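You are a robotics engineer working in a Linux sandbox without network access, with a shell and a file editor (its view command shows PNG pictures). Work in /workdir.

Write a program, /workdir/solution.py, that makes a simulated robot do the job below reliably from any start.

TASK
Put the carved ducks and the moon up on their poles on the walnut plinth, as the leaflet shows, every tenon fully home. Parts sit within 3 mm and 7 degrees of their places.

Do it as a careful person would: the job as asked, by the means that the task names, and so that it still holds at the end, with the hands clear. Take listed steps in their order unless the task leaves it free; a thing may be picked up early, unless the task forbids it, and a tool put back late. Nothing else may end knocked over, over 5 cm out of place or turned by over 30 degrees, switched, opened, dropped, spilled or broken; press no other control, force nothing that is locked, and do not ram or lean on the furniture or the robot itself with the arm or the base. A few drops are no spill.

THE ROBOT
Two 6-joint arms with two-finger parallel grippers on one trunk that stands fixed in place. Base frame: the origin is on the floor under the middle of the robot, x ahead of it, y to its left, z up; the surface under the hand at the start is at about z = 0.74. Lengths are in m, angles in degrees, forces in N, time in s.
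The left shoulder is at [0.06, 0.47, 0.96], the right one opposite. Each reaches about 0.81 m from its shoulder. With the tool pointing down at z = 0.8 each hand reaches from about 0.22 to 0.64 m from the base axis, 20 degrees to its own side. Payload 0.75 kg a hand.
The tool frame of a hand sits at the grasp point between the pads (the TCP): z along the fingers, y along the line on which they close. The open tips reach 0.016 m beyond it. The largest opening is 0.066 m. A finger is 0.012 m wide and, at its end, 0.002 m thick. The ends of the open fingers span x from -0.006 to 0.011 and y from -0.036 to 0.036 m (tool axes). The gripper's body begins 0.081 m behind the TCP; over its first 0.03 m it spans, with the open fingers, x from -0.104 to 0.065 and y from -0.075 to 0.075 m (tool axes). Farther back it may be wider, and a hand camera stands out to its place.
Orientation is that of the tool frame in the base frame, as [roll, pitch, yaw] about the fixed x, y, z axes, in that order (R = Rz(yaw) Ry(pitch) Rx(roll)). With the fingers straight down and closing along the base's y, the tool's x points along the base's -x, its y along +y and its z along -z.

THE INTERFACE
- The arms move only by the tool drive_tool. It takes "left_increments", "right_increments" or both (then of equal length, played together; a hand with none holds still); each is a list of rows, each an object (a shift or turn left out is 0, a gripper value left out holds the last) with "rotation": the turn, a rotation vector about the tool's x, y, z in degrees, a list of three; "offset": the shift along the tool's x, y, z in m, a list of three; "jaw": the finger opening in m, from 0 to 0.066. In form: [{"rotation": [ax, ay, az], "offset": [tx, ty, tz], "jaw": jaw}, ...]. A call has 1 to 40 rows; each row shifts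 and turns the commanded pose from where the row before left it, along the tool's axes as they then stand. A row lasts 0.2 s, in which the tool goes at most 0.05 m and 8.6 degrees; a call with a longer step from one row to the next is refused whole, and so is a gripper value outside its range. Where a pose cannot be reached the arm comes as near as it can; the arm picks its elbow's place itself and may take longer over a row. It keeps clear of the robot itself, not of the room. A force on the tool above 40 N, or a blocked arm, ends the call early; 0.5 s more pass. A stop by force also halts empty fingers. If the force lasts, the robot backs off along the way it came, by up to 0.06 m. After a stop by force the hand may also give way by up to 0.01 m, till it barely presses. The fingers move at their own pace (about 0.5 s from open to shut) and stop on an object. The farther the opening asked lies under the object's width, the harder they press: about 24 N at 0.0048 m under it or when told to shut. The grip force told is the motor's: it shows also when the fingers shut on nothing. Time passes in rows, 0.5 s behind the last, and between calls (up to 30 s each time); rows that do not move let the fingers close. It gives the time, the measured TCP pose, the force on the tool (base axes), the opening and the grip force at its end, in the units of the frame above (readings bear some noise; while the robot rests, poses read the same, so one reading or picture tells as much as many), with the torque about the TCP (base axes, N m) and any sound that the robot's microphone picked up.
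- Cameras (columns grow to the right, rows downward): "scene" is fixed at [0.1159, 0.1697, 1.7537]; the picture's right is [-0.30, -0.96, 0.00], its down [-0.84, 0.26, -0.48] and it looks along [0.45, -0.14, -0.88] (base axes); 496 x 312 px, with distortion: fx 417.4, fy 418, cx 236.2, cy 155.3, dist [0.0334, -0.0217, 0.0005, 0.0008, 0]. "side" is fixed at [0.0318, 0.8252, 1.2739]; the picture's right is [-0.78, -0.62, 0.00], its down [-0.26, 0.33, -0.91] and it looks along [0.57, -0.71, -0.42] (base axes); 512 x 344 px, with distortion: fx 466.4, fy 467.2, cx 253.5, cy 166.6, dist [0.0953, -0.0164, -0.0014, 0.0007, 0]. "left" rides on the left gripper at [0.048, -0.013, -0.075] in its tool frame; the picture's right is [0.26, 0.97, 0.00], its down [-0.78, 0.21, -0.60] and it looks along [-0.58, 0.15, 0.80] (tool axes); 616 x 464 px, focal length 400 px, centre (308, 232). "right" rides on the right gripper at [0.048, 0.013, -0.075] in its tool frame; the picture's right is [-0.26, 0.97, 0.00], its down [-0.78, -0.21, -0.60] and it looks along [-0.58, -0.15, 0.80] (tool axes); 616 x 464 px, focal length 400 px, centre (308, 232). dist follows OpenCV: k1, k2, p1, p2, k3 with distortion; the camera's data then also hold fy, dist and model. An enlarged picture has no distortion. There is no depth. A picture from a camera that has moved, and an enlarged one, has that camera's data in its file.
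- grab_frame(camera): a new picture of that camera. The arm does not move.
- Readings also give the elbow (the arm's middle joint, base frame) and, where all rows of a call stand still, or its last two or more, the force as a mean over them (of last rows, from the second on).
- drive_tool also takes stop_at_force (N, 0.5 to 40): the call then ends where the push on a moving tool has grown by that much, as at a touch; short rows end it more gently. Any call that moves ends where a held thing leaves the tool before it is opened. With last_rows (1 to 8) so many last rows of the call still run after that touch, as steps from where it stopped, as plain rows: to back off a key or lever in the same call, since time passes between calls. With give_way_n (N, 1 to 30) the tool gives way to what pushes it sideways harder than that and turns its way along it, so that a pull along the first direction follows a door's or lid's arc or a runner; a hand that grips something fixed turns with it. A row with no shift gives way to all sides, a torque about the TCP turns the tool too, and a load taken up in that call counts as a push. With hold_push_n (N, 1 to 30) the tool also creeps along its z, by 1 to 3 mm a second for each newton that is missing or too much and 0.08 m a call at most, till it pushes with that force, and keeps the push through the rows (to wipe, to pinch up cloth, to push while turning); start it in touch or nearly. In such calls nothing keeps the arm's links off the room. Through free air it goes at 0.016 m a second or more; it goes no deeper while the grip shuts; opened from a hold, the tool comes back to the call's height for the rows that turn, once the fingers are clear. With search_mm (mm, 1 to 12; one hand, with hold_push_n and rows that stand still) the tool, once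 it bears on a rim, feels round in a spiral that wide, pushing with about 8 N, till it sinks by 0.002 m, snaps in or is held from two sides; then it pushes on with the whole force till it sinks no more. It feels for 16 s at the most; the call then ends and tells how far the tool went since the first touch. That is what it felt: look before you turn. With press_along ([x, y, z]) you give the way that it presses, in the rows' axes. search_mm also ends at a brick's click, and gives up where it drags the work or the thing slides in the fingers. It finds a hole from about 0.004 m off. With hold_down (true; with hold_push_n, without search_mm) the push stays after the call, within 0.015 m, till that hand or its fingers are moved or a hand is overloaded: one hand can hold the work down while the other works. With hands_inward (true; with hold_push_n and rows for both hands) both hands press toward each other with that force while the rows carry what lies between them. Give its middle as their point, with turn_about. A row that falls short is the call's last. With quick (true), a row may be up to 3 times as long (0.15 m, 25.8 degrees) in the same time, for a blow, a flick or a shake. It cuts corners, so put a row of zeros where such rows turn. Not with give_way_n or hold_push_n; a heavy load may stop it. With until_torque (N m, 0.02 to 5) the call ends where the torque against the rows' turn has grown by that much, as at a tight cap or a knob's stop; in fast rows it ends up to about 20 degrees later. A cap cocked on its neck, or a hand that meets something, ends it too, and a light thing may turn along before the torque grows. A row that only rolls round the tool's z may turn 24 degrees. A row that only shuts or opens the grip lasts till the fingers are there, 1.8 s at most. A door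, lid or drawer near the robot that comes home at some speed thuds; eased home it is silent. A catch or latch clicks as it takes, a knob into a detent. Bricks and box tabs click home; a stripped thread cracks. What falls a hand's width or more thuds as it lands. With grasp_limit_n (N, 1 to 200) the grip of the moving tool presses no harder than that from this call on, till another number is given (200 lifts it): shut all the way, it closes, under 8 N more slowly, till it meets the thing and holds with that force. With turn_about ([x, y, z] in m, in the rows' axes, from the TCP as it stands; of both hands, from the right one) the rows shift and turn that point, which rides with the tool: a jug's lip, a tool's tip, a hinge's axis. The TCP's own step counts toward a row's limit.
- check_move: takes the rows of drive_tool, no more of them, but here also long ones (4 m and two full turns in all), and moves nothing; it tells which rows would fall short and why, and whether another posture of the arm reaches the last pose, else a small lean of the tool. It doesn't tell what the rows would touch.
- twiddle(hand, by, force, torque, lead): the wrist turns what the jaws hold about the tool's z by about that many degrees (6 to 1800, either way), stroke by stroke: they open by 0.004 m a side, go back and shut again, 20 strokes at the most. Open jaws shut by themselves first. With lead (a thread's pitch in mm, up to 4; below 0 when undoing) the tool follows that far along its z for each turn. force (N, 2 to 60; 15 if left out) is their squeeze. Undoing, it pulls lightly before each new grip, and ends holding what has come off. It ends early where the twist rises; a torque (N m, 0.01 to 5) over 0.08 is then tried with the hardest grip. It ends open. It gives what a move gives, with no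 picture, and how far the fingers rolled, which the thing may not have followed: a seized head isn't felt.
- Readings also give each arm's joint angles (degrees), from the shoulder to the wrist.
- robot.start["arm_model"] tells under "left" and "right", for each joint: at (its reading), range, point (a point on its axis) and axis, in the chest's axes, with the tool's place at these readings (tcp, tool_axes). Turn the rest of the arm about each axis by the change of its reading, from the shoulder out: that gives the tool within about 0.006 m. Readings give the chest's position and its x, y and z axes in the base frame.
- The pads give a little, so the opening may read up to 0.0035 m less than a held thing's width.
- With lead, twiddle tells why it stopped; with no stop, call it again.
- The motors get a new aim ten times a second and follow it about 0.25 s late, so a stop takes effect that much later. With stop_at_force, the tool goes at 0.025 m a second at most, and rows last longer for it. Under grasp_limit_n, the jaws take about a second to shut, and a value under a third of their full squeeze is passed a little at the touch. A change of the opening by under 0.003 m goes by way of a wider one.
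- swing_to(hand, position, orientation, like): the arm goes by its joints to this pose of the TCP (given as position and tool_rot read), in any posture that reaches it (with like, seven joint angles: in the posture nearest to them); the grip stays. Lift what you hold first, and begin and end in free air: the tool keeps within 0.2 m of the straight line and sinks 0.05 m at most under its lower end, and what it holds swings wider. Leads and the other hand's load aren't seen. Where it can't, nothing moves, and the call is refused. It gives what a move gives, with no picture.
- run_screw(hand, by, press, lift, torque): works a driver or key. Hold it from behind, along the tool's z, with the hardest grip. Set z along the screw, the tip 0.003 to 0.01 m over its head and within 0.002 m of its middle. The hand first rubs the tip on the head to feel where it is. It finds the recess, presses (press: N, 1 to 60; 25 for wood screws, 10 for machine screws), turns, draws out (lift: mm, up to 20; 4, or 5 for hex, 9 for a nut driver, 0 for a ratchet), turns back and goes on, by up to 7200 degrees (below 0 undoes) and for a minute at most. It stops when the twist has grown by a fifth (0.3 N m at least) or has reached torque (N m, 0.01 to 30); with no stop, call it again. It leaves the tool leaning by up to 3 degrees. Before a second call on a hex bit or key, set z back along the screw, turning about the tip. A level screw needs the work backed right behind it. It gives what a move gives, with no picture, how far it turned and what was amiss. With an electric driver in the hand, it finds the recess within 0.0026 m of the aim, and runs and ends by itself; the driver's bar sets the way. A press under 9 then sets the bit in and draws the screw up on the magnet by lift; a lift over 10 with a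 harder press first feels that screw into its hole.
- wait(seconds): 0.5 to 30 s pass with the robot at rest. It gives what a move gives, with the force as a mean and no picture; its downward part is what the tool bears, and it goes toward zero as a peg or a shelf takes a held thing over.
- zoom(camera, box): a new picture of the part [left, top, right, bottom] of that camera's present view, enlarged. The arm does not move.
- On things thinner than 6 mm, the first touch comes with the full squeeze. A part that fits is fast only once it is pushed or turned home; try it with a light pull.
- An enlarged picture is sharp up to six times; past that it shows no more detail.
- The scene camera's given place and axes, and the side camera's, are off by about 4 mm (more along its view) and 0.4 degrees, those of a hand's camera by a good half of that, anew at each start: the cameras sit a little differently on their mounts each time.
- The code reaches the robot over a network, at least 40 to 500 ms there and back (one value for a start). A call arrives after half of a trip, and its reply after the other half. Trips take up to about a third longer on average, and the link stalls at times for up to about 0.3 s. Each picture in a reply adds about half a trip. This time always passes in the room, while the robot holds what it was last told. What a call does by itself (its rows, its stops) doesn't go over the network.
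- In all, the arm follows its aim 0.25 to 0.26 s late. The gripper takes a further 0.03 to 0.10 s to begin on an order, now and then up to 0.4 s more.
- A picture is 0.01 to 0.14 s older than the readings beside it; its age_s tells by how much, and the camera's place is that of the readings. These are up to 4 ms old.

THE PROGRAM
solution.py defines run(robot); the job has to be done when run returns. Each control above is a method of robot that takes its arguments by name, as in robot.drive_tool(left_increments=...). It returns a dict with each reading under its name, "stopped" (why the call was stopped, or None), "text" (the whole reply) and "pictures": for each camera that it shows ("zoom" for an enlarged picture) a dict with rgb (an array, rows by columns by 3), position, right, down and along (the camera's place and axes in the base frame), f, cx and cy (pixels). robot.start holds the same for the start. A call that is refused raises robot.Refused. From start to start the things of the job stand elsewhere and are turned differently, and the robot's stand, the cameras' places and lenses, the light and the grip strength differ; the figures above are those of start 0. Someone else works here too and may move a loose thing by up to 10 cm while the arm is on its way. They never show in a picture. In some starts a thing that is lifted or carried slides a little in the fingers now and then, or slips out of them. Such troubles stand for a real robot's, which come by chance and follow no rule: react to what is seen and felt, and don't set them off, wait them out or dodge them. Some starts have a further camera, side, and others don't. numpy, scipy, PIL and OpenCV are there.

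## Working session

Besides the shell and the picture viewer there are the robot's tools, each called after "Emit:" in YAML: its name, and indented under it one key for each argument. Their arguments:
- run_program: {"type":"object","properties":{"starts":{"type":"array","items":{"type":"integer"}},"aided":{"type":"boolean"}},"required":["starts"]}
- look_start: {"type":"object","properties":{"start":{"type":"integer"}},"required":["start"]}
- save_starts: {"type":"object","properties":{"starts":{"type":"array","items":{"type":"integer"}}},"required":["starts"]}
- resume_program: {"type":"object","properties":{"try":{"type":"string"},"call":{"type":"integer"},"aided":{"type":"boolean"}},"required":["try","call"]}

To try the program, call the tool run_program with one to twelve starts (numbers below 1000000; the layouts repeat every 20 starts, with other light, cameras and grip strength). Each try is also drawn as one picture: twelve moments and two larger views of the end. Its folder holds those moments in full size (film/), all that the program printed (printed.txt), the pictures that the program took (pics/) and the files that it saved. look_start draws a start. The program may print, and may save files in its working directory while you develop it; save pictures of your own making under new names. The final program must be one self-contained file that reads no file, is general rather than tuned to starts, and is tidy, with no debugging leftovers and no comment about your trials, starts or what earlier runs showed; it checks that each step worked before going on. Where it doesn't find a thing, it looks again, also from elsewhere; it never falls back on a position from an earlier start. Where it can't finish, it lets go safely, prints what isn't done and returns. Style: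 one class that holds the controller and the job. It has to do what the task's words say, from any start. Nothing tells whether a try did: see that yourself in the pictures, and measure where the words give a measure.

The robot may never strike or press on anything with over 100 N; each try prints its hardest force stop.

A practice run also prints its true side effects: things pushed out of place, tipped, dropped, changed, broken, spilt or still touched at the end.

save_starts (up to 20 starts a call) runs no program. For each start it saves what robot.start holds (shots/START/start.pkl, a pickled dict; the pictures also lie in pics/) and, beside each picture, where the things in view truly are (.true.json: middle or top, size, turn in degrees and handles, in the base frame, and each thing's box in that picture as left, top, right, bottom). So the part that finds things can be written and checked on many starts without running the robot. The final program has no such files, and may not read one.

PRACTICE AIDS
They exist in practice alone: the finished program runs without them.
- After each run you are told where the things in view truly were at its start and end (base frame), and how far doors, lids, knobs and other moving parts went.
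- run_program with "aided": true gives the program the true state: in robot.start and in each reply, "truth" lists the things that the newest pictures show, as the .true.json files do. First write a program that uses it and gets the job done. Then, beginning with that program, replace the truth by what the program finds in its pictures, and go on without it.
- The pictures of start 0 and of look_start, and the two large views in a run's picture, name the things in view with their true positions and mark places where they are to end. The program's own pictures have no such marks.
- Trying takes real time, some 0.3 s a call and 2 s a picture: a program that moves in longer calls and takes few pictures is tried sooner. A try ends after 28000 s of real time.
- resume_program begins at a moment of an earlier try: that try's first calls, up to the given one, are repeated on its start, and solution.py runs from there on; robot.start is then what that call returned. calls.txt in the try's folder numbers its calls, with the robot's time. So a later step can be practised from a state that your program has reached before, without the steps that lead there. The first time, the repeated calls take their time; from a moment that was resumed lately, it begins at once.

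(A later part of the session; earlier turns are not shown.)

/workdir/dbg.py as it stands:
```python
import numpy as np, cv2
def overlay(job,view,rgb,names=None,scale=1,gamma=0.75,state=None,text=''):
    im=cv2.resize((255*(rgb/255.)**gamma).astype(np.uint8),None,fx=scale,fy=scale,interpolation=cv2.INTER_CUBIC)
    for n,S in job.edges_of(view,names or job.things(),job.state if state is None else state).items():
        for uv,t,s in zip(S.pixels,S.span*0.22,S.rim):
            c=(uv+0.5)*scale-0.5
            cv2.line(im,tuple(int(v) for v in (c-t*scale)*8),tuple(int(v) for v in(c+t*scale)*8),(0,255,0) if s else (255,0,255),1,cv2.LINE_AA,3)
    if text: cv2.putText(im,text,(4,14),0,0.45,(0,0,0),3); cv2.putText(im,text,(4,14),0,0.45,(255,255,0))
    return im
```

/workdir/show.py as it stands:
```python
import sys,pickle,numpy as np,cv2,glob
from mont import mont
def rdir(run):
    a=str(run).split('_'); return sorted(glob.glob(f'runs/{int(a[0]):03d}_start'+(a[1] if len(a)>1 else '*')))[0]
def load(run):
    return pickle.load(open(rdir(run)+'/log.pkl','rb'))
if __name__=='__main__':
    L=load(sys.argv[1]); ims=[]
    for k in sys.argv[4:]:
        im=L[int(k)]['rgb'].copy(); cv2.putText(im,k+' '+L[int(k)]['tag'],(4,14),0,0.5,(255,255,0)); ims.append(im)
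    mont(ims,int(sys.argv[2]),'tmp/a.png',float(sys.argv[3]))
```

```bash
cd /workdir && cat src/f_search.py lab.py
```

```text
    # ------------------------------------------------------------ searching

    def sweep(self, view, name, places, stride):
        """The given poses, each shifted level by up to half a stride to where it fits the view, best first."""
        camera, form, ranked = self.place(f'{view.camera} camera'), self.frames[name].form, []
        if view.camera == 'scene' and name in self.tones:
            unlike = (((view.tones - self.tones[name]) / [0.55, 0.17, 0.25]) ** 2).sum(2)
            view.maps, view.focus = {}, cv2.dilate(np.exp(-unlike / 2).astype(np.float32), np.ones((9, 9)))
        for where in places:
            relative = inverse(camera) @ where
            edges = outline_of(form, relative, view)
            edges = some_of(edges, ~hidden_by(form, inverse(relative)[:3, 3], edges.lifted, 0))
            if edges.weight.sum() < 3:
                continue
            edges = some_of(edges, slice(None, None, len(edges.weight) // 130 + 1))
            middle = edges.points.mean(0)
            shrink = int(np.clip(form.radius * view.f / middle[2] / 22, 1, 4))
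            reach = min(int(0.55 * stride * view.f / middle[2] / shrink / 8 + 1) * 8, 72)
            scores = shift_scores(view, shrink, edges.pixels, edges.normal, edges.weight, reach)
            cell = np.array(np.unravel_index(scores.argmax(), scores.shape)[::-1]) - reach
            ray = camera[:3, :3] @ (middle / middle[2] + np.r_[cell * shrink / view.f, 0])
            old = carry(camera, middle)
            new = camera[:3, 3] + ray * (old[2] - camera[2, 3]) / ray[2]
            ranked.append((scores.max() * min(len(edges.weight) / 60, 1), shifted(where, new - old)))
        view.maps, view.focus = {}, None
        return [where for _, where in sorted(ranked, key=lambda entry: -entry[0])]

    def leads_around(self, camera, name, centre, across=1):
        """Closer views of the likeliest places near a point, each with some poses in which the thing may lie there."""
        form, eye, large = self.frames[name].form, self.place(f'{camera} camera')[:3, 3], name in BASES
        stride = 0.15 if large else 0.12
        lies = ([spot(z=TABLE_HEIGHT / MM, yaw=yaw) for yaw in range(-132, -47, 6)] if large else
                [lying(form, turn(UP * yaw * DEG) @ rest) for yaw in range(0, 360, 15) for rest in self.kinds[name].rests])
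        leaning = [] if large else [lying(form, tumble) for tumble in Rotation.random(900, self.chance).as_matrix()]
        cells = [np.r_[centre[:2] + np.array(cell) * stride, 0] for cell in product((-1, 0, 1), range(-across, across + 1))]
        view = self.picture(camera, np.r_[centre[:2], TABLE_HEIGHT], (across + 0.3) * stride)
        others = [other for other in self.things() if other != name and not self.holder(other)]
        taken = [(self.middle(other), self.frames[other].form.radius * (1.2 if large else 0.3))
                 for other in others if (other in BASES) == large]
        fresh = []
        for where in self.sweep(view, name, [shifted(lie, cell) for lie, cell in product(lies, cells)], stride):
            middle = carry(where, form.centre)
            if all(np.linalg.norm(np.cross(other - middle, unit(eye - middle))) > size for other, size in taken):
                fresh.append(middle)
                taken.append((middle, 0.4 * form.radius))
        under = [] if large else [(self.frames[other].form, self.place(other)) for other in others]

        def raised(where, way):
            while under and gap_between([(form, where)], under, MM) < -0.5 * MM:
                where = shifted(where, way / way[2] * MM)
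            return where

        for middle in fresh[:4]:
            view = self.picture(camera, middle, form.radius + 0.02)
            ranked = [self.sweep(view, name, [shifted(lie, middle * [1, 1, 0]) for lie in some], form.radius)[:4]
                      for some in (lies, leaning)]
            yield view, 'table', [raised(where, eye - middle) for where in sum(ranked, [])]

    def leads(self, name):
        """Views with poses to try for a thing: its known places, then ever farther around, then from elsewhere."""
        frame, last = self.frames[name], self.middle(name)
        known = [(frame.parent, self.place(name))] if last[2] < AWAY / 2 else []
        known += [(parent, self.place(parent) @ base) for parent, base in (self.slots.get(name), SEATS.get(name))
                  if parent != frame.parent] if name in self.slots else []
        last = last if known else np.array([0.55, 0.1, TABLE_HEIGHT])
        for camera, (parent, where) in product(self.fixed, known):
            yield self.picture(camera, carry(where, frame.form.centre), frame.form.radius + 0.02), parent, [where]
        tiles = [np.array(tile) for tile in product((0.38, 0.68), (-0.42, -0.1, 0.22, 0.54), [TABLE_HEIGHT])]
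        yield from self.leads_around('scene', name, last, 1 if known else 3)
        for tile in sorted(tiles, key=lambda tile: np.linalg.norm(tile - last)):
            yield from self.leads_around('scene', name, tile)
        for hand in sorted(HANDS, key=lambda hand: HANDS[hand] * last[1]):
            if not self.held(hand) and self.watch(hand, last, [name], 60, 0.3):
                self.look([hand])
                for parent, where in known[:1]:
                    yield self.picture(hand, last, frame.form.radius + 0.03), parent, [where]
                yield from self.leads_around(hand, name, last)
                self.park(hand)

    def suppose(self, name, parent, where):
        """Notes a thing at a pose, with the doubt that suits the way it stands there."""
        self.reset(name, parent, inverse(self.place(parent)) @ where, spread(0.3, 0.5))
        if name in BASES:
            self.stand(name, 8, 4)
        elif parent == 'table':
            self.loosen(name, [4, 4, 2], [8, 8, 6], pose(None, self.middle(name)))

    def try_out(self, view, name, parent, where):
        """How well a thing fits a view near a pose; the filter stays as it was."""
        frame = self.frames[name]
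        before = frame.parent, frame.base, self.state.copy(), self.cov.copy()
        self.suppose(name, parent, where)
        share = self.measure(view, [name]).get(name, 0)
        shown = list(self.edges_of(view, [name], self.state).values())
        found = Record(parent=parent, where=self.place(name),
                       merit=sum(share * min(2 * edges.portion.sum(), 1) for edges in shown),
                       score=sum((share - FAIR) * edges.weight.sum() for edges in shown))
        frame.parent, frame.base, self.state, self.cov = before
        return found

    def find(self, name):
        """Finds out anew where a thing is that no hand holds; tells whether it was found."""
        best, was_seated = Record(merit=FAIR, parent=None), self.is_seated(name)
        for view, parent, places in self.leads(name):
            tries = [self.try_out(view, name, parent, where) for where in places]
            best = max([best, *sorted(tries, key=lambda found: found.score)[-1:]], key=lambda found: found.merit)
            if best.merit > (CLEAR if best.parent == 'table' and name in SEATS else SURE):
                break
        if best.parent:
            self.suppose(name, best.parent, best.where)
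            self.look(self.fixed, self.middle(name), self.frames[name].form.radius + 0.02)
            if self.is_seated(name) and not was_seated:
                self.check_home(name)
        return best.parent is not None

    def stand(self, name, millimetres, degrees):
        """Notes that a thing stands on the table, about where it was last known."""
        where = self.place(name)
        level = spot(*where[:2, 3] / MM, 0, np.arctan2(where[1, 0], where[0, 0]) / DEG)
        self.reset(name, 'table', level, spread([millimetres, millimetres, 0.2], [0.1, 0.1, degrees]))

    # ------------------------------------------------------------ the survey

    def deal(self, names, parent, slots, costs, cov):
        """Gives each part the slot that suits it."""
        for row, column in zip(*linear_sum_assignment(costs)):
            self.reset(names[row], parent, slots[column], cov)
            self.slots[names[row]] = parent, slots[column]

    def sort_rack(self):
        """Tells the poles and the moon apart by their outlines."""
        names, slots = [*POLE_LENGTHS, 'moon'], [spot(*slot, RACK_TOP) for slot in RACK_SLOTS]
        cov, costs = spread([0.4, 0.4, 0.1], [0.4, 0.4, 1]), []
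        self.see(['rack'], self.fixed, carry(self.place('rack'), UP * 0.06), 0.15)
        for name in names:
            costs.append([-self.weigh(name, 'rack', slot, cov) for slot in slots])
            self.reset(name, 'table', spot(z=AWAY / MM), cov)
        self.deal(names, 'rack', slots, costs, cov)
        self.note_tones(names)

    def sort_board(self):
        """Tells the woods of bodies and heads apart by their colours."""
        self.see(['board'], self.fixed, self.middle('board'), 0.15)
        for piece, x, z, cov in (('body', -44.8, MAT_TOP, spread([1, 1, 0.1], [0.3, 0.3, 1.5])),
                                 ('head', 50, RAIL_TOP, spread([0.4, 0.4, 0.1], [0.6, 0.6, 1.5]))):
            names, slots = [f'{wood} {piece}' for wood in WOODS], [spot(x, row, z) for row in BOARD_ROWS]
            self.deal(names, 'board', slots, -np.eye(len(names)), cov)
            self.note_tones(names)
            tones = np.array([self.tones[name] for name in names])
            costs = [((tones - tones.mean(0) - tone) ** 2).sum(1) for tone in WOODS.values()]
            self.deal(names, 'board', slots, costs, cov)
            self.note_tones(names)

    def note_tones(self, names):
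        self.study_all()
        self.tones |= {name: self.tone_of(self.views[self.fixed.index('scene')], name) for name in names}

    def survey(self):
        """Finds plinth, rack and board, and on them the parts."""
        for name in self.things():
            self.reset(name, 'table', spot(z=AWAY / MM), spread(0, 0))
        for hand in HANDS:
            self.measure(self.picture(hand), [hand])
            self.park(hand)
        for name in BASES:
            if not self.find(name):
                raise Setback(f'the {name} was not found')
        self.fences = [(form, self.place(name)) for name, form in clutter_shapes().items()]
        self.sort_rack()
        self.sort_board()
        self.look(self.fixed, self.middle('plinth'), 0.15)
        for hand, name in (('left', 'rack'), ('right', 'board')):
            self.watch(hand, carry(self.place(name), UP * 0.04), [name, 'plinth'], 55, 0.3)
            self.see([name], [hand])

"development harness: logs pictures, overlays and filter snapshots"
import sys,os,pickle,time,copy,traceback,resource
from core import *
import core
from dbg import overlay
np.set_printoptions(precision=2,suppress=True,linewidth=200)
U=np.array([1000,1000,1000,1/DEG,1/DEG,1/DEG])
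def KINDS():
    k={name: pole_kind(length) for name, length in POLE_LENGTHS.items()} | {'moon': moon_kind(), 'board': board_kind()}
    for piece, kind in (('body', body_kind()), ('head', head_kind())): k |= {f'{wood} {piece}': kind for wood in WOODS}
    return k
def short(n): return n.replace(' pole','P').replace(' body','B').replace(' head','H')
class Enough(BaseException): pass
class Tap:
    def __init__(s,robot): s.robot=robot; s.start=robot.start; s.Refused=robot.Refused; s.n=0; s.pic=None; s.truth=robot.start.get('truth'); s.texts=open('replies.txt','w')
    def __getattr__(s,name):
        def f(**kw):
            r=getattr(s.robot,name)(**kw); s.n+=1
            if name=='zoom': s.pic=r['pictures']['zoom']
            else: s.texts.write(f"#{s.n} {name} {[(k,v) for k,v in kw.items() if 'incr' not in k]}\n{r['text']}\n"); s.texts.flush()
            if r.get('truth'): s.truth=r['truth']
            return r
        return f
class Lab(DuckJob):
    quiet=True
    def __init__(s,robot):
        s.times=[]; s.k=0; s.t0=time.time(); s.notes=open('notes.txt','w'); os.makedirs('ov',exist_ok=True); os.makedirs('snap',exist_ok=True)
        super().__init__(Tap(robot))
    def note(s,*a): print(f'[{s.robot.n}]',*a,file=s.notes,flush=True)
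    def say(s,*a): s.note(*a); print(f'[{s.robot.n}]',*a)
    def snapshot(s):
        return dict(frames={n:(f.parent,f.base.copy(),f.at) for n,f in s.frames.items()},state=s.state.copy(),cov=s.cov.copy(),reply={k:v for k,v in s.reply.items() if k not in('pictures','arm_model','truth')},angles=dict(s.angles),aim=dict(s.aim))
    def picture(s,*a,**k):
        v=super().picture(*a,**k); v.pic=s.robot.pic; v.k=s.k; s.k+=1; v.n=s.robot.n; return v
    def study(s,view,*a,**k):
        before=s.snapshot(); t=time.time(); r=super().study(view,*a,**k); t=time.time()-t
        s.note(f'pic {view.k} {view.camera} f{view.f:.0f} {t:.1f}s',' '.join(f"{short(n)}:{v*100:.0f}" for n,v in r.items()))
        im=overlay(s,view,view.pic['rgb'],text=f'{view.k} [{view.n}] {view.camera}')
        cv2.imwrite(f'ov/{view.k:03d}.jpg',im[...,::-1],[1,92])
        pickle.dump(dict(before=before,after=s.snapshot(),camera=view.camera,pic=dict(view.pic,rgb=cv2.imencode('.png',view.pic['rgb'])[1]),shares=r),open(f'snap/{view.k:03d}.pkl','wb'))
        return r
    def measure(s,view,names):
        r=super().measure(view,names)
        if len(names)==1 and not s.holder(names[0]) in HANDS or names[0] in HANDS: s.note('measure',view.k,view.camera,{n:round(float(v),2) for n,v in r.items()})
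        return r
    def take_in(s,reply):
        r=super().take_in(reply); s.data=getattr(s,'data',[]); return r
    def drive(s,h,*a,**k):
        ok=super().drive(h,*a,**k); r=s.reply
        s.data.append(dict(n=s.robot.n,h=h,aim=s.aim[h],q=s.angles[h],F=r[h+'_contact_force'],T=r[h+'_torque'],ok=ok,k=k,w=r[h+'_grip_width'],t=r['time_s']))
        pickle.dump(s.data[-1],open('data.pkl','ab'))
        if not ok: s.say('STOP',r['stopped'])
        snd=[l for l in r['text'].split('\n') if 'sound' in l or 'heard' in l or 'microph' in l]
        if snd: s.say(snd)
        return ok
    def ft(s,h): return np.array(s.reply[h+'_contact_force']),np.array(s.reply[h+'_torque']),s.opening(h)*1000,s.reply[h+'_finger_force']
    def tw(s,a,b): return twist_of(inverse(s.place(b) if isinstance(b,str) else b)@(s.place(a) if isinstance(a,str) else a))*U
    def sd(s,a,b): return np.sqrt(np.abs(np.diag(s.doubt(a,b))))*U
    def keep(s,tag,loud=True,**extra):
        os.makedirs('ck',exist_ok=True)
        d={k:v for k,v in vars(s).items() if k not in('robot','notes','data','views','kinds')}; d['reply']={k:v for k,v in s.reply.items() if k not in('pictures','arm_model','truth')}
        pickle.dump((s.robot.n,d,extra),open(f'ck/{tag}.pkl','wb')); (s.say if loud else s.note)('checkpoint',tag)
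    @classmethod
    def resume(cls,robot,run,tag):
        from glob import glob
        a=str(run).split('_'); f=sorted(glob(f'/workdir/runs/{int(a[0]):03d}_*start'+(a[1] if len(a)>1 else '*')+f'/ck/{tag}.pkl'))[0]
        n,d,extra=pickle.load(open(f,'rb')); s=cls.__new__(cls); vars(s).update(d); s.robot=Tap(robot); s.robot.n=n
        s.notes=open('notes.txt','w'); os.makedirs('ov',exist_ok=True); os.makedirs('snap',exist_ok=True); s.extra=extra; s.views=[]; s.kinds=KINDS(); [setattr(s.frames[n],'form',k.form) for n,k in s.kinds.items()]; s.data=[]
        s.take_in(s.robot.wait(seconds=0.5)); return s
    def route(s,n):
        t=time.time(); r=super().route(n); w=r.start; T=(s.place(n)@w.hold.pose)
        s.note('route',n,f'{time.time()-t:.1f}s cost {r.cost:.1f}',w.hand,w.hold.point,T[:3,2],*(('->',r.taker.hand,r.taker.hold.point) if r.taker else ())); return r
    def grasp(s,n,h,g):
        s.note('grasp',n,h); s.G=g
        super().grasp(n,h,g); s.note('shut',s.tw(h,s.place(n)@g.pose),*s.ft(h))
    def take(s,n,h,g):
        super().take(n,h,g); s.note('in hand',s.tw(n,s.place(h)@inverse(g.pose)),s.sd(n,h),*s.ft(h)[2:])
    def mount(s,n,twin):
        s.cur=(n,twin); s.note('mount',n); s.keep('m_'+n.replace(' ','_'),False)
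        try: super().mount(n,twin)
        finally: s.cur=None
        s.note('seated',s.tw(n,s.place(SEATS[n][0])@SEATS[n][1]))
    def rel(s,tag):
        if getattr(s,'cur',None) and s.holder(s.cur[0]):
            n,tw=s.cur; s.note('  ',tag,s.tw(s.place(n)@inverse(tw),s.place(SEATS[n][0])@SEATS[n][1]),*((s.sd(n,SEATS[n][0]),) if tag=='see' else s.ft(s.holder(n))[:1]))
    def see(s,*a,**k): super().see(*a,**k); s.rel('see')
    def glide(s,*a,**k): r=super().glide(*a,**k); s.rel('glide'); return r
    def settle(s,*a,**k): r=super().settle(*a,**k); s.rel('settle'); return r
    def find(s,n):
        s.note('FIND',n); k=s.k; r=super().find(n); s.note('found',n,r,s.frames[n].parent,s.middle(n)*1000,'pics',s.k-k); return r
    def check_home(s,n):
        r=super().check_home(n); s.note('home',n,r,s.tw(n,s.place(SEATS[n][0])@SEATS[n][1])); return r
    def guard(s,f,tag,*a):
        t=s.reply['time_s']; s.note('=====',tag,*a,f't={t:.0f}')
        if t>s.limit or s.fails>=s.most: raise Enough()
        try: f(*a)
        except Enough: raise
        except Exception as e:
            s.fails+=1; tb=traceback.extract_tb(e.__traceback__); s.say(f't={s.reply["time_s"]:.0f} FAIL',tag,*a,repr(e),'<'.join(f'{x.name}:{x.lineno}' for x in tb[::-1] if 'core.py' in x.filename)); raise
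        finally: s.times.append((short(a[0]) if a else tag,round(s.reply['time_s']-t)))
    limit,most,fails=3000,8,0
    def install(s,n): s.keep('i_'+n.replace(' ','_')+f'_{s.fails}',False); s.guard(super().install,'install',n)
    def survey(s): s.guard(super().survey,'survey')
    def review(s): s.guard(super().review,'review')
    def return_board(s): s.guard(super().return_board,'return')
    def recover(s,*a): s.guard(super().recover,'recover',*a)
    def work(s):
        try: super().work()
        except Enough: print('ENOUGH; undone',s.undone())
        finally: print(' '.join(f'{n}:{t}' for n,t in s.times),f'real {time.time()-s.t0:.0f} cpu {time.process_time():.0f} MB {resource.getrusage(0).ru_maxrss//1000}')
    def recall(s,n): s.note('RECALL',n); r=super().recall(n); s.note('recall',n,r); return r
def start_no(robot):
    for st in range(200):
        f=f'/workdir/shots/{st}/start.pkl'
        if os.path.exists(f) and np.allclose(pickle.load(open(f,'rb'))['pictures']['scene']['position'],robot.start['pictures']['scene']['position']): return st
```

```bash
cd /workdir && cat src/b_shapes.py && cat sand.py t7.py t15.py
```

```text
# ---------------------------------------------------------------- shapes (drawn in millimetres)

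def shape(solids, outlines=(), step=3.0, crease=35):
    """Convex solids and lines on level faces, cut into short edges that know their two faces."""
    solids = [np.asarray(points, float) * MM for points in solids]
    planes, edges = [], []
    for owner, points in enumerate(solids):
        hull = ConvexHull(points)
        faces = hull.equations
        planes.append(faces[np.unique(np.round(faces * [1, 1, 1, 100], 3), axis=0, return_index=True)[1]])
        edges += [(*points[np.delete(hull.simplices[i], k)], faces[i, :3], faces[j, :3], owner)
                  for i, near in enumerate(hull.neighbors) for k, j in enumerate(near)
                  if j > i and faces[i, :3] @ faces[j, :3] < 0.9999]
    for points, facing in outlines:
        edges += [(a * MM, b * MM, UP * facing, UP * facing, -1) for a, b in zip(points, np.roll(points, 1, 0))]
    start, end, first, second, owners = map(np.array, zip(*edges))
    counts = np.maximum(np.round(np.linalg.norm(end - start, axis=1) / (step * MM)), 1).astype(int)
    index = np.repeat(np.arange(len(edges)), counts)
    span = ((end - start) / counts[:, None])[index]
    middle = start[index] + span * np.concatenate([np.arange(count) + 0.5 for count in counts])[:, None]
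    first, second, owners = first[index], second[index], owners[index]
    keep = np.ones(len(index), bool)
    for face, other in ((first, second), (second, first)):
        probe = middle + unit(face * (face * other).sum(1)[:, None] - other) * 0.6 * MM + face * 0.1 * MM
        for owner, faces in enumerate(planes):
            keep &= (depth_to(faces, probe) > 0) | (owners == owner) | (owners < 0)
    corners = np.vstack(solids)
    *centres, centre = [(points.min(0) + points.max(0)) / 2 for points in solids + [corners]]
    return Record(middle=middle[keep], span=span[keep], first=first[keep], second=second[keep],
                  crease=crease * DEG, drawn=owners[keep] < 0, planes=planes, corners=corners, points=np.r_[middle[keep], corners],
                  centre=centre, radius=np.linalg.norm(corners - centre, axis=1).max(), centres=np.array(centres),
                  radii=np.array([np.linalg.norm(p - c, axis=1).max() for p, c in zip(solids, centres)]))


def depth_to(planes, points):
    """How far points lie outside a convex solid, at the least; negative inside."""
    return (points @ planes[:, :3].T + planes[:, 3]).max(1)


def hidden_by(form, eye, points, margin):
    """Which points the shape hides from the eye; all in the shape's frame."""
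    rays = eye - points
    lengths = np.linalg.norm(rays, axis=1)
    rays = rays / lengths[:, None]
    offsets = form.centres[:, None] - points
    along = np.clip((offsets * rays).sum(2), 0, lengths)
    near = np.linalg.norm(offsets - along[..., None] * rays, axis=2) < form.radii[:, None] + margin
    hidden = np.zeros(len(points), bool)
    for planes, chosen in zip(form.planes, near):
        if chosen.any():
            rate = rays[chosen] @ planes[:, :3].T + 1e-12
            reach = (margin - points[chosen] @ planes[:, :3].T - planes[:, 3]) / rate
            enter = np.maximum(np.where(rate < 0, reach, -9).max(1), 0)
            leave = np.minimum(np.where(rate > 0, reach, 9).min(1), lengths[chosen])
            hidden[chosen] |= leave - enter > 0.8 * MM
    return hidden


def gap_between(ones, others, most=0.03):
    """The free room between two lists of shapes with their poses, counted up to the given length."""
    middles = [np.array([carry(where, form.centre) for form, where in side]) for side in (ones, others)]
    apart = (np.linalg.norm(middles[0][:, None] - middles[1], axis=2) - [form.radius for form, _ in others]).T
    for k, i in zip(*np.nonzero(apart - [form.radius for form, _ in ones] < most)):
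        into = inverse(others[k][1]) @ ones[i][1]
        for a, b, into in ((ones[i][0], others[k][0], into), (others[k][0], ones[i][0], inverse(into))):
            centres = carry(into, a.centres)
            near = [planes for planes in b.planes if (depth_to(planes, centres) - a.radii).min() < most]
            if not near:
                break
            points = carry(into, a.points)
            most = min(most, *(depth_to(planes, points).min() for planes in near))
    return most


def prism(outline, *heights):
    return np.array([[x, y, z] for z in heights for x, y in outline], float)


def oblong(half_x, half_y, x=0, y=0):
    return np.array([[-half_x, -half_y], [half_x, -half_y], [half_x, half_y], [-half_x, half_y]]) + [x, y]


def box(xs, ys, zs):
    return np.array(list(product(xs, ys, zs)), float)


def tenon(half, root, tip, x=0):
    shank = tip - 2 * np.sign(tip - root)
    return np.r_[prism(oblong(half, half, x), root, shank), prism(oblong(half - 1.5, half - 1.5, x), tip)]


PLINTH_TOP, RACK_TOP, RAIL_TOP, MAT_TOP = 37, 25, 23, 9
POLE_TENON, HEAD_TENON = 14, 12
HOLES = {'back left': (-115, 35), 'back middle': (0, 35), 'back right': (115, 35),
         'front left': (-72, -29), 'front right': (72, -29)}
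POLE_LENGTHS = {'shortest pole': 45, 'short pole': 70, 'middle pole': 95, 'long pole': 120, 'longest pole': 145}
RACK_SLOTS = list(product((-65, 0, 65), (-50, 50)))
BOARD_ROWS = (-96, -32, 32, 96)
BODY_MORTISE = 8.0
NECK_SEAT = (28.8, 0, 28.1)


def plinth_shape():
    rim = np.array([[-133.8, 64.2], [129.4, 64.2], [147.4, 55.1], [152.2, 8.8], [139.1, -32.6], [99.9, -56.0],
                    [0.6, -63.8], [-93.6, -58.1], [-138.0, -35.8], [-152.0, 1.7], [-149.1, 53.7]])
    inward = unit(np.roll(rim, -1, 0) - rim)[:, ::-1] * [1, -1]
    mitre = inward + np.roll(inward, 1, 0)
    top = rim + 1.4 * mitre / (mitre * inward).sum(1)[:, None]
    return shape([np.r_[prism(rim, 0, PLINTH_TOP - 0.8), prism(top, PLINTH_TOP)]],
                 [(prism(oblong(5.15, 5.15, *hole), PLINTH_TOP), 1) for hole in HOLES.values()], step=7)


def rack_shape():
    return shape([prism(oblong(95, 80), 0, 8)] + [prism(oblong(85, 16, 0, y), 8, RACK_TOP) for y in (-50, 50)],
                 [(prism(oblong(92, 77), MAT_TOP), 1)], step=7)


def board_shape():
    return shape([prism(oblong(100, 127.5), 0, 8), prism(oblong(16, 115, 50), 8, RAIL_TOP)],
                 [(prism(oblong(97, 124.5), MAT_TOP), 1)], step=7)


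def clutter_shapes():
    """The room that is left to other things: beside the board, beside the rack and behind the plinth."""
    return {'board': shape([np.r_[box((112, 320), (-100, 150), (0, 25)), box((160, 280), (0, 130), [145])]], step=15),
            'rack': shape([box((-330, -135), (-160, 100), (0, 55))], step=15),
            'plinth': shape([np.r_[box((-380, 120), (160, 350), [0]), box((-380, 120), (260, 350), [280])]], step=25)}


def pole_shape(length):
    section = [(sx * x, sy * y) for sx, sy in product((-1, 1), repeat=2) for x, y in ((8, 5.5), (5.5, 8))]
    return shape([prism(section, 0, length), tenon(5, 0, -POLE_TENON), tenon(5, length, length + POLE_TENON)])


def moon_shape():
    radius, half, centre = 25.75, 8.8, 23.25
    foot = np.arccos(centre / radius)
    return shape([[(r * np.sin(angle), side * y, centre - r * np.cos(angle) if 0 < k < 26 else 0)
                   for k, angle in enumerate(np.linspace(foot, 2 * np.pi - foot, 27))
                   for side in (-1, 1) for r, y in ((radius - 2.3, half), (radius, half - 1.45))]],
                 [(prism(oblong(5.15, 5.15), 0), -1)])


def body_shape():
    """The breast points along x; the origin is the middle of the underside."""
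    ribs = [(45.7, 12.7, 23.0, 5.0), (38.7, 7.2, 28.3, 11.2), (30.8, 3.0, 29.5, 14.1), (18.7, 0, 29.4, 15.6),
            (1.4, 0, 28.3, 15.5), (-11.3, 0.6, 27.0, 14.0), (-23.8, 8.4, 26.4, 10.9), (-36.0, 21.4, 31.5, 6.0),
            (-45.3, 33.6, 37.0, 2.0)]
    section = [(0.37, 1), (0.8, 0.9), (1, 0.39), (1, -0.52), (0.78, -0.99), (0.4, -1)]
    rings = [[(x, side * y * half, (low + high + z * (high - low)) / 2) for y, z in section for side in (-1, 1)]
             for x, low, high, half in ribs]
    return shape([np.vstack(rings[:-2]), np.vstack(rings[-3:-1]), np.vstack(rings[-2:])],
                 [(prism(oblong(4.15, 4.15, NECK_SEAT[0]), NECK_SEAT[2]), 1),
                  (prism(oblong(5.15, 5.15, BODY_MORTISE), 0), -1)], crease=55)


def head_shape():
    """The beak points along x; the origin is the root of the tenon."""
    def ring(corners, fullness):
        angles = np.arange(corners) * 2 * np.pi / corners
        return zip(*(np.sign(v) * np.abs(v) ** fullness for v in np.round([np.cos(angles), np.sin(angles)], 9)))

    neck = [[(x + 6.8 * c, 6.8 * s, z) for c, s in ring(8, 0.94)] for x, z in ((0, 0), (-2.9, 14.5), (-3.2, 34))]
    skull = [(-12.3, 38.8, 3.0, 3.6), (-6.9, 38.7, 7.4, 8.8), (3.0, 39.8, 7.6, 9.8), (11.9, 40.2, 4.9, 6.4)]
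    beak = [(12.0, 39.5, 5.4, 3.1), (23.1, 41.6, 3.7, 2.0), (32.9, 44.7, 2.4, 1.4)]
    lofts = [[(x, s * half, z + c * height) for x, z, half, height in ribs for c, s in ring(12, 0.85)]
             for ribs in (skull, beak)]
    return shape([neck[0] + neck[1], neck[1] + neck[2], *lofts, tenon(4, 0, -HEAD_TENON)], crease=55)


@lru_cache(maxsize=None)
def finger_shape(opening):
    wedge = [(-1.2, 0.1, 16), (8.55, 0.1, 16), (-1.2, 2, 16), (8.55, 2, 16),
             (-22, 5.75, -45), (25.5, 5.75, -45), (-18, 28, -45), (21.3, 28, -45)]
    return shape([(np.array(wedge) + [0, opening / 2, 0]) * [1, side, 1] for side in (-1, 1)])


@lru_cache(maxsize=None)
def knuckle_shape(opening):
    profile = [(-24, -45), (-24, -68), (22, -68), (31, -56), (31, -47), (24, -41)]
    return shape([[(x, side * (opening / 2 + y), z) for x, z in profile for y in (5.5, 30)] for side in (-1, 1)],
                 step=8)


def wrist_shape(hand):
    barrel = [(42 * np.cos(angle), 42 * np.sin(angle)) for angle in np.arange(8) * np.pi / 4]
    return shape([np.r_[box((-16, 22), (-75, 75), [-66]), box((-24, 33), (-75, 75), [-92])],
                  box((-35, 30), (-20, 20), (-130, -82)), box((-110, -30), (-21, 21), (-135, -92)),
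                  box((40, 69), np.array([-11, 11]) + 13 * HANDS[hand], (-92, -68)), prism(barrel, -125, -225)],
                 step=10)


"offline sandbox: an ideal robot with the true layout"
import pickle,time
from core import *
import shapes as SH
from views import truth_of
np.set_printoptions(precision=2,suppress=True,linewidth=200)
class Refused(Exception): pass
class Sand(DuckJob):
    def __init__(s,st,survey=True):
        super().__init__(Record(wait=lambda **k:0,Refused=Refused,start=pickle.load(open(f'/workdir/shots/{st}/start.pkl','rb')))); s.G=SH.groups(truth_of(st))
        if survey: s.survey()
    def find(s,name):
        if name in BASES and s.middle(name)[2]>2: s.reset(name,'table',inverse(s.place('table'))@s.G[name],spread(0,0))
        return True
    def deal(s,names,parent,slots,costs,cov):
        order=(4,0,2,1,3,5) if parent=='rack' else (0,3,2,1) if 'body' in names[0] else (3,2,1,0)
        super().deal(names,parent,slots,-np.eye(len(names))[list(order)],cov)
    def weigh(s,name,parent,base,cov): s.reset(name,parent,base,cov); return 0
    def tone_of(s,v,n): return np.zeros(3)
    def picture(s,camera,*a,**k): return s.lenses[camera]
    def measure(s,view,names): return {n:.9 for n in names}
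    def look(s,cameras,*a,**k): s.views=[s.lenses[c] for c in cameras]; return {n:.9 for n in s.things()}
    def follow(s,hand,stations,**k): s.angles[hand]=stations[-1]; s.aim[hand]=stations[-1]+SAG; return s.drive(hand,stations,**k)
    def drive(s,hand,stations,jaw=None,**k):
        if jaw is not None: s.reply[hand+'_grip_width']=jaw or s.opening(hand)-SPARE-MM
        return True
from sand import *
import sys,traceback
class S2(Sand):
    def route(s,n):
        t=time.time(); r=super().route(n); w=r.start
        if not s.holder(n) or time.time()-t>8: print('route',n,f'{time.time()-t:.1f}s',round(r.cost,1),w.hand,np.round(w.hold.point or 0),(s.place(n)@w.hold.pose)[:3,2],r.taker and r.taker.hand)
        return r
    def travel(s,h,goal,jaw=None,pace=1):
        try:
            t=time.time(); super().travel(h,goal,jaw); t=time.time()-t
            if t>2: print('   travel',h,round(t,1))
        except Setback:
            ob=s.obstacles(h)
            print(''.join(traceback.format_stack()[-5:-1]))
            for q in (s.angles[h],goal): print((q/DEG).round(),arm_links(h,q).tool[:3,3],[[round(gap_between([l],[o])*1000) for l in s.limbs(h,q,jaw)] for o in ob if gap_between(s.limbs(h,q,jaw),[o])<.015])
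            raise
    def watch(s,h,*a,**k):
        r=super().watch(h,*a,**k)
        if not r: print('   NO WATCH',h,a[1])
        return r
for st in sys.argv[1:]:
    t=time.time(); j=S2(int(st),False); j.work(); print(st,'board',j.place('board')[:3,3],f'{time.time()-t:.0f}s')
"in-hand jumps and base jumps between pictures"
import sys,glob,pickle
from lab import *
from show import rdir
for run in sys.argv[1:]:
    last={}; out=[]
    for f in sorted(glob.glob(rdir(run)+'/snap/*.pkl'),key=lambda f:int(f.split('/')[-1][:-4])):
        d=pickle.load(open(f,'rb')); S=d['after']; k=f.split('/')[-1][:-4]
        for n,(p,b,at) in S['frames'].items():
            if n in SEATS and p in HANDS or n in BASES and p=='table':
                if d['shares'].get(n,0)<.45: continue
                T=b@nudge(S['state'][at]); 
                if n in last and last[n][0]==p:
                    c=np.zeros(3) if n in BASES else carry(inverse(last[n][1]),PAD)
                    dx=np.linalg.norm(carry(T,c)-carry(last[n][1],c))*1000; da=np.linalg.norm(turn_of(inverse(last[n][1])@T))/DEG
                    if (dx>2.5 or da>(1.2 if n in BASES else 3.5)) and int(k)>25: out.append(f'{k}:{short(n)} {dx:.1f}mm {da:.1f}d')
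                last[n]=(p,T)
            elif n in last: del last[n]
    print(run,'; '.join(out))
```

View /workdir/start0/pics/000_scene.png

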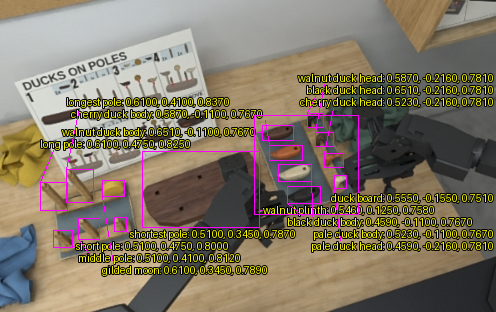

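```bash
cd /workdir && ls runs | tail -12; du -sh runs; df -h . | tail -1; grep -h STOP runs/019*/printed.txt runs/018*/printed.txt runs/016*/printed.txt | cut -c1-260 | sed 's/^\[[0-9]*\] //' | sort | uniq -c | sort -rn | head -12; for s in 8 10 11 19 15 18; do echo == $s; cat runs/019*start$s/printed.txt | cut -c1-330 | tail -8; done
```

```text
017_start9
018_start0
018_start4
018_start9
019_start10
019_start11
019_start13
019_start15
019_start17
019_start18
019_start19
019_start8
6.6G	runs
/dev/vda        252G  8.1G   74G  10% /
      1 STOP stopped in row 7 (left hand): the force on the tool passed its limit at 41 N (the readings are from after the stop); the commanded pose is now the measured one
      1 STOP stopped in row 5 (left hand): the force on the tool passed its limit at 42 N (the readings are from after the stop); the commanded pose is now the measured one
      1 STOP stopped in row 5 (left hand): the force on the tool passed its limit at 40 N (the readings are from after the stop); the commanded pose is now the measured one
      1 STOP stopped in row 4 (left hand): the force on the tool passed its limit at 45 N (the readings are from after the stop); the commanded pose is now the measured one
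      1 STOP stopped in row 4 (left hand): the force on the tool passed its limit at 42 N (the readings are from after the stop); the commanded pose is now the measured one
      1 STOP stopped in row 4 (left hand): the force on the tool passed its limit at 41 N (the readings are from after the stop); the commanded pose is now the measured one
      1 STOP stopped in row 3 (left hand): the force on the tool passed its limit at 45 N (the readings are from after the stop); the commanded pose is now the measured one
== 8
[36] t=49 FAIL survey Setback('the rack is not where it was') see:983<sort_rack:1350<survey:1385
Setback: the rack is not where it was.
[72] t=95 FAIL survey Setback('the rack is not where it was') see:983<sort_rack:1350<survey:1385
Setback: the rack is not where it was.
All parts are home.
survey:49 survey:46 survey:176 middleP:88 longestP:90 longP:93 paleB:221 moon:101 walnutB:286 shortP:103 shortestP:94 blackB:160 cherryB:156 paleH:144 cherryH:157 walnutH:149 blackH:150 return:42 review:22 real 4202 cpu 585 MB 274
== 10
All parts are home.
survey:55 middleP:94 longestP:85 longP:85 paleB:177 moon:81 walnutB:217 shortP:91 shortestP:84 blackB:137 cherryB:146 paleH:91 cherryH:140 walnutH:216 blackH:148 return:37 review:21 real 3549 cpu 490 MB 267
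== 11
All parts are home.
survey:52 middleP:93 longestP:94 longP:86 paleB:160 moon:89 walnutB:222 shortP:90 shortestP:89 blackB:152 cherryB:247 paleH:84 cherryH:138 walnutH:138 blackH:169 return:43 review:17 real 3774 cpu 512 MB 261
== 19
[697] t=1046 FAIL install cherry body Setback('no free way was found for the left arm') search:1064<travel:1066<park:1074<approach:1406<grasp:1417<take:1434<install:1577
Setback: no free way was found for the left arm.
All parts are home.
survey:49 middleP:80 longestP:76 longP:72 paleB:172 moon:104 walnutB:197 shortP:88 shortestP:85 blackB:121 cherryB:0 cherryB:60 cherryB:106 paleH:82 cherryH:155 walnutH:129 blackH:132 return:40 review:20 real 3473 cpu 520 MB 273
== 15
Setback: no grip was found for the black head.
[1301] t=2024 FAIL install black head Setback('no grip was found for the black head') route:1215<install:1575
Setback: no grip was found for the black head.
[1330] t=2056 FAIL install black head Setback('no grip was found for the black head') route:1215<install:1575
Setback: no grip was found for the black head.
Stopping: all tries with the black head failed.
Not done: black head.
survey:50 middleP:79 longestP:80 longP:80 paleB:209 moon:84 walnutB:193 shortP:83 shortestP:82 blackB:138 cherryB:138 paleH:87 cherryH:161 walnutH:139 blackH:20 blackH:159 blackH:0 blackH:149 blackH:0 blackH:33 blackH:0 blackH:32 blackH:0 blackH:31 blackH:0 blackH:32 blackH:0 real 4133 cpu 737 MB 263
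== 18
Setback: no grip was found for the black head.
[1215] t=1992 FAIL install black head Setback('no grip was found for the black head') route:1215<install:1575
Setback: no grip was found for the black head.
[1245] t=2028 FAIL install black head Setback('no grip was found for the black head') route:1215<install:1575
Setback: no grip was found for the black head.
Stopping: all tries with the black head failed.
Not done: black head.
survey:57 middleP:85 longestP:93 longP:88 paleB:182 moon:97 walnutB:219 shortP:99 shortestP:97 blackB:230 cherryB:148 paleH:97 cherryH:150 walnutH:147 blackH:19 blackH:45 blackH:0 blackH:35 blackH:0 blackH:34 blackH:0 blackH:35 blackH:0 blackH:35 blackH:0 blackH:37 blackH:0 real 3913 cpu 573 MB 271
```

```bash
cd /workdir && for s in 8 10 11 19 15 18; do echo == $s; grep -E "route .* head" runs/019*start$s/notes.txt | cut -c1-150 | awk '!seen[$3]++' ; done; python3 t15.py 19_8 19_10 19_11 19_19 19_15 19_18 | cut -c1-900
```

```text
== 8
[945] route pale head 9.4s cost 7.6 right (-1, 0, 39.5) [ 0.17  0.7  -0.7 ] -> left (-2.4, 0, 12)
[1023] route cherry head 5.4s cost 6.0 right (-1, 0, 39.5) [-0.22  0.   -0.97] -> left (-3, 0, 18)
[1106] route walnut head 4.8s cost 6.6 right (-1, 0, 39.5) [-0.22 -0.   -0.97] -> left (-3, 0, 18)
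[1185] route black head 4.3s cost 6.6 right (-1, 0, 39.5) [ 0.22 -0.   -0.97] -> left (-3, 0, 18)
== 10
[762] route pale head 4.1s cost 3.5 right (-3, 0, 24) [-0.27 -0.66 -0.7 ]
[816] route cherry head 13.6s cost 7.0 right (-1, 0, 39.5) [-0.22 -0.   -0.97] -> left (-3, 0, 18)
[894] route walnut head 5.8s cost 6.6 right (-1, 0, 39.5) [-0.23  0.   -0.97] -> left (-3, 0, 18)
[1024] route black head 5.6s cost 6.6 right (-1, 0, 39.5) [ 0.22  0.   -0.97] -> left (-3, 0, 18)
== 11
[818] route pale head 2.1s cost 2.6 right (-3, 0, 24) [-0.27 -0.66 -0.7 ]
[868] route cherry head 13.0s cost 7.0 right (-1, 0, 39.5) [-0.22  0.   -0.97] -> left (-3, 0, 18)
[943] route walnut head 6.0s cost 6.6 right (-1, 0, 39.5) [-0.23  0.   -0.97] -> left (-3, 0, 18)
[1021] route black head 6.3s cost 6.6 right (-1, 0, 39.5) [ 0.23 -0.   -0.97] -> left (-3, 0, 18)
== 19
[798] route pale head 2.0s cost 3.5 right (-3, 0, 24) [-0.26 -0.66 -0.7 ]
[850] route cherry head 11.8s cost 7.0 right (-1, 0, 39.5) [-0.23 -0.   -0.97] -> left (-3, 0, 18)
[949] route walnut head 6.1s cost 6.8 right (-1, 0, 39.5) [-0.23 -0.   -0.97] -> left (-2.4, 0, 12)
[1029] route black head 4.1s cost 6.5 right (-1, 0, 39.5) [ 0.23  0.   -0.97] -> left (-3, 0, 18)
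== 15
[775] route pale head 3.2s cost 5.2 right (-3, 0, 18) [-0.27 -0.66 -0.7 ]
[828] route cherry head 8.5s cost 6.4 right (-1, 0, 39.5) [-0.22  0.   -0.97] -> left (-3, 0, 18)
[923] route walnut head 5.2s cost 6.6 right (-1, 0, 39.5) [-0.23  0.01 -0.97] -> left (-3, 0, 18)
[1005] route black head 5.4s cost 6.7 right (-1, 0, 39.5) [ 0.22  0.01 -0.98] -> left (-3, 0, 18)
== 18
[844] route pale head 2.1s cost 3.2 right (-3, 0, 24) [-0.28 -0.65 -0.7 ]
[895] route cherry head 8.9s cost 6.4 right (-1, 0, 39.5) [-0.22  0.   -0.97] -> left (-3, 0, 18)
[975] route walnut head 6.0s cost 6.6 right (-1, 0, 39.5) [-0.22  0.01 -0.97] -> left (-3, 0, 18)
[1057] route black head 4.8s cost 6.5 right (-1, 0, 39.5) [ 0.23  0.   -0.97] -> left (-3, 0, 18)
19_8 171:board 91.3mm 0.4d; 172:board 2.8mm 0.0d; 176:paleB 0.3mm 4.1d; 177:paleB 2.9mm 1.2d; 179:paleB 3.3mm 2.6d; 290:blackB 3.3mm 0.5d; 331:paleH 0.3mm 3.9d; 333:paleH 0.3mm 3.5d; 414:board 78.5mm 0.9d; 415:board 2.7mm 0.1d
19_10 070:board 88.8mm 0.7d; 249:board 5.4mm 0.1d; 305:board 74.6mm 1.0d
19_11 069:board 85.8mm 0.4d; 080:paleB 0.1mm 3.5d; 178:blackB 2.2mm 4.3d; 260:board 4.8mm 0.3d; 262:board 2.6mm 0.2d; 295:blackH 1.5mm 3.9d; 310:board 74.3mm 0.8d
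19_19 026:plinth 3.1mm 0.1d; 026:rack 3.2mm 0.1d; 027:board 4.6mm 0.2d; 070:board 91.9mm 0.9d; 080:paleB 1.3mm 5.8d; 122:walnutB 1.8mm 3.9d; 221:cherryB 1.0mm 3.9d; 278:board 2.9mm 0.1d; 320:board 80.2mm 0.6d
19_15 069:board 88.6mm 0.2d; 211:cherryB 1.4mm 5.4d; 266:board 5.7mm 0.1d; 289:board 2.5mm 0.0d; 292:board 7.6mm 0.1d
19_18 043:longestP 3.4mm 3.4d; 071:board 86.4mm 0.2d; 117:walnutB 1.6mm 3.5d; 180:blackB 1.3mm 3.7d; 219:cherryB 0.6mm 4.8d; 222:cherryB 0.1mm 4.8d; 268:board 4.9mm 0.2d; 270:board 3.3mm 0.4d; 294:board 6.1mm 0.1d
```

```bash
cd /workdir && sed -n '/\[923\] route walnut head/,+32p' runs/019*start15/notes.txt | cut -c1-210; grep -n -i -E "thud|click|sound|hear" runs/019*start15/replies.txt | head -5; grep -n -i -E "thud|click|sound|hear" runs/019*start18/replies.txt | head
```

```text
[923] route walnut head 5.2s cost 6.6 right (-1, 0, 39.5) [-0.23  0.01 -0.97] -> left (-3, 0, 18)
[923] grasp walnut head right
[927] pic 266 right f400 1.2s plinth:80 board:79 middleP:75 shortP:72 walnutH:83 blackH:82
[931] pic 267 right f400 1.0s plinth:83 board:82 walnutH:81 blackH:82
[940] shut [ 0.07  0.22 -0.39 -0.02  0.07 -0.11] [-5.4 -3.2  0. ] [ 0.07 -0.07 -0.03] 13.899999999999999 33.0
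[945] pic 268 right f400 1.5s plinth:36 board:52 shortP:27 blackH:60 walnutH:79
[945] in hand [-0.05 -2.6  -0.18 -3.92 -0.9   1.37] [1.14 0.69 0.71 1.01 1.24 0.43] 13.0 33.0
[945] route walnut head 1.1s cost 5.8 right None [-0.22  0.01 -0.98] -> left (-3, 0, 18)
[946] grasp walnut head left
[952] pic 269 left f400 0.4s board:87 walnutH:75
[952] pic 270 right f400 0.9s board:90 walnutH:74
[957] pic 271 left f400 1.0s board:87 walnutH:76
[957] pic 272 right f400 0.8s board:91 walnutH:68
[963] shut [-0.25  1.26  0.02 -0.29  0.02 -0.03] [-1.7  2.4  0. ] [0.01 0.18 0.03] 12.8 33.2
[970] pic 273 left f400 1.1s board:87 walnutH:80
[970] pic 274 right f400 1.8s board:89 walnutH:77
[971] in hand [-1.77 -0.6   0.23 -3.51  2.48 -0.66] [0.2  0.43 0.17 0.41 0.2  0.41] 12.7 33.2
[971] route walnut head 0.0s cost 2.1 left None [-0.4  -0.71 -0.58]
[971] mount walnut head
[971] checkpoint m_walnut_head
[978] pic 275 right f400 2.1s plinth:88 rack:76 middleP:83 longestP:78 longP:63 paleB:82 moon:81 walnutB:85 shortestP:74 blackB:84 cherryB:79 paleH:71 cherryH:83 walnutH:83
[978] pic 276 left f400 0.7s walnutB:89 walnutH:81
[978]    see [-0.49 -2.31 27.08 -1.15  0.16  1.02] [0.45 0.39 0.41 0.65 0.69 0.98]
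[979]    glide [ 0.26  0.63 21.25  0.08  0.06  0.01] [ 0.7 -0.9  2.7]
[980]    settle [ 0.64 -1.15 16.8  -0.01 -0.06  0.03] [-5.1  4.8  2.7]
[986] pic 277 right f1336 1.5s rack:81 longP:88 moon:83 walnutB:84 walnutH:78
[986] pic 278 left f400 0.6s walnutB:90 walnutH:82
[986] pic 279 scene f2047 0.8s plinth:87 longestP:69 longP:88 moon:88 walnutB:88 walnutH:83
[986] pic 280 side f2820 0.5s longestP:72 moon:86 walnutB:84 cherryH:90 walnutH:86
[986]    see [ 1.11 -0.89 16.52  0.25  0.33 -0.4 ] [0.13 0.13 0.12 0.2  0.17 0.28]
[988]    settle [ 0.17 -1.27 15.76  0.05 -0.07 -0.1 ] [-3.5  4.1  2.7]
[989]    glide [-1.1   1.01 11.74  0.3   0.06  0.28] [-6.1  4.3  4.7]
[990]    glide [ 3.4  -0.38 10.64  0.45 -0.07 -0.43] [ 1.4 -0.5  6. ]
```

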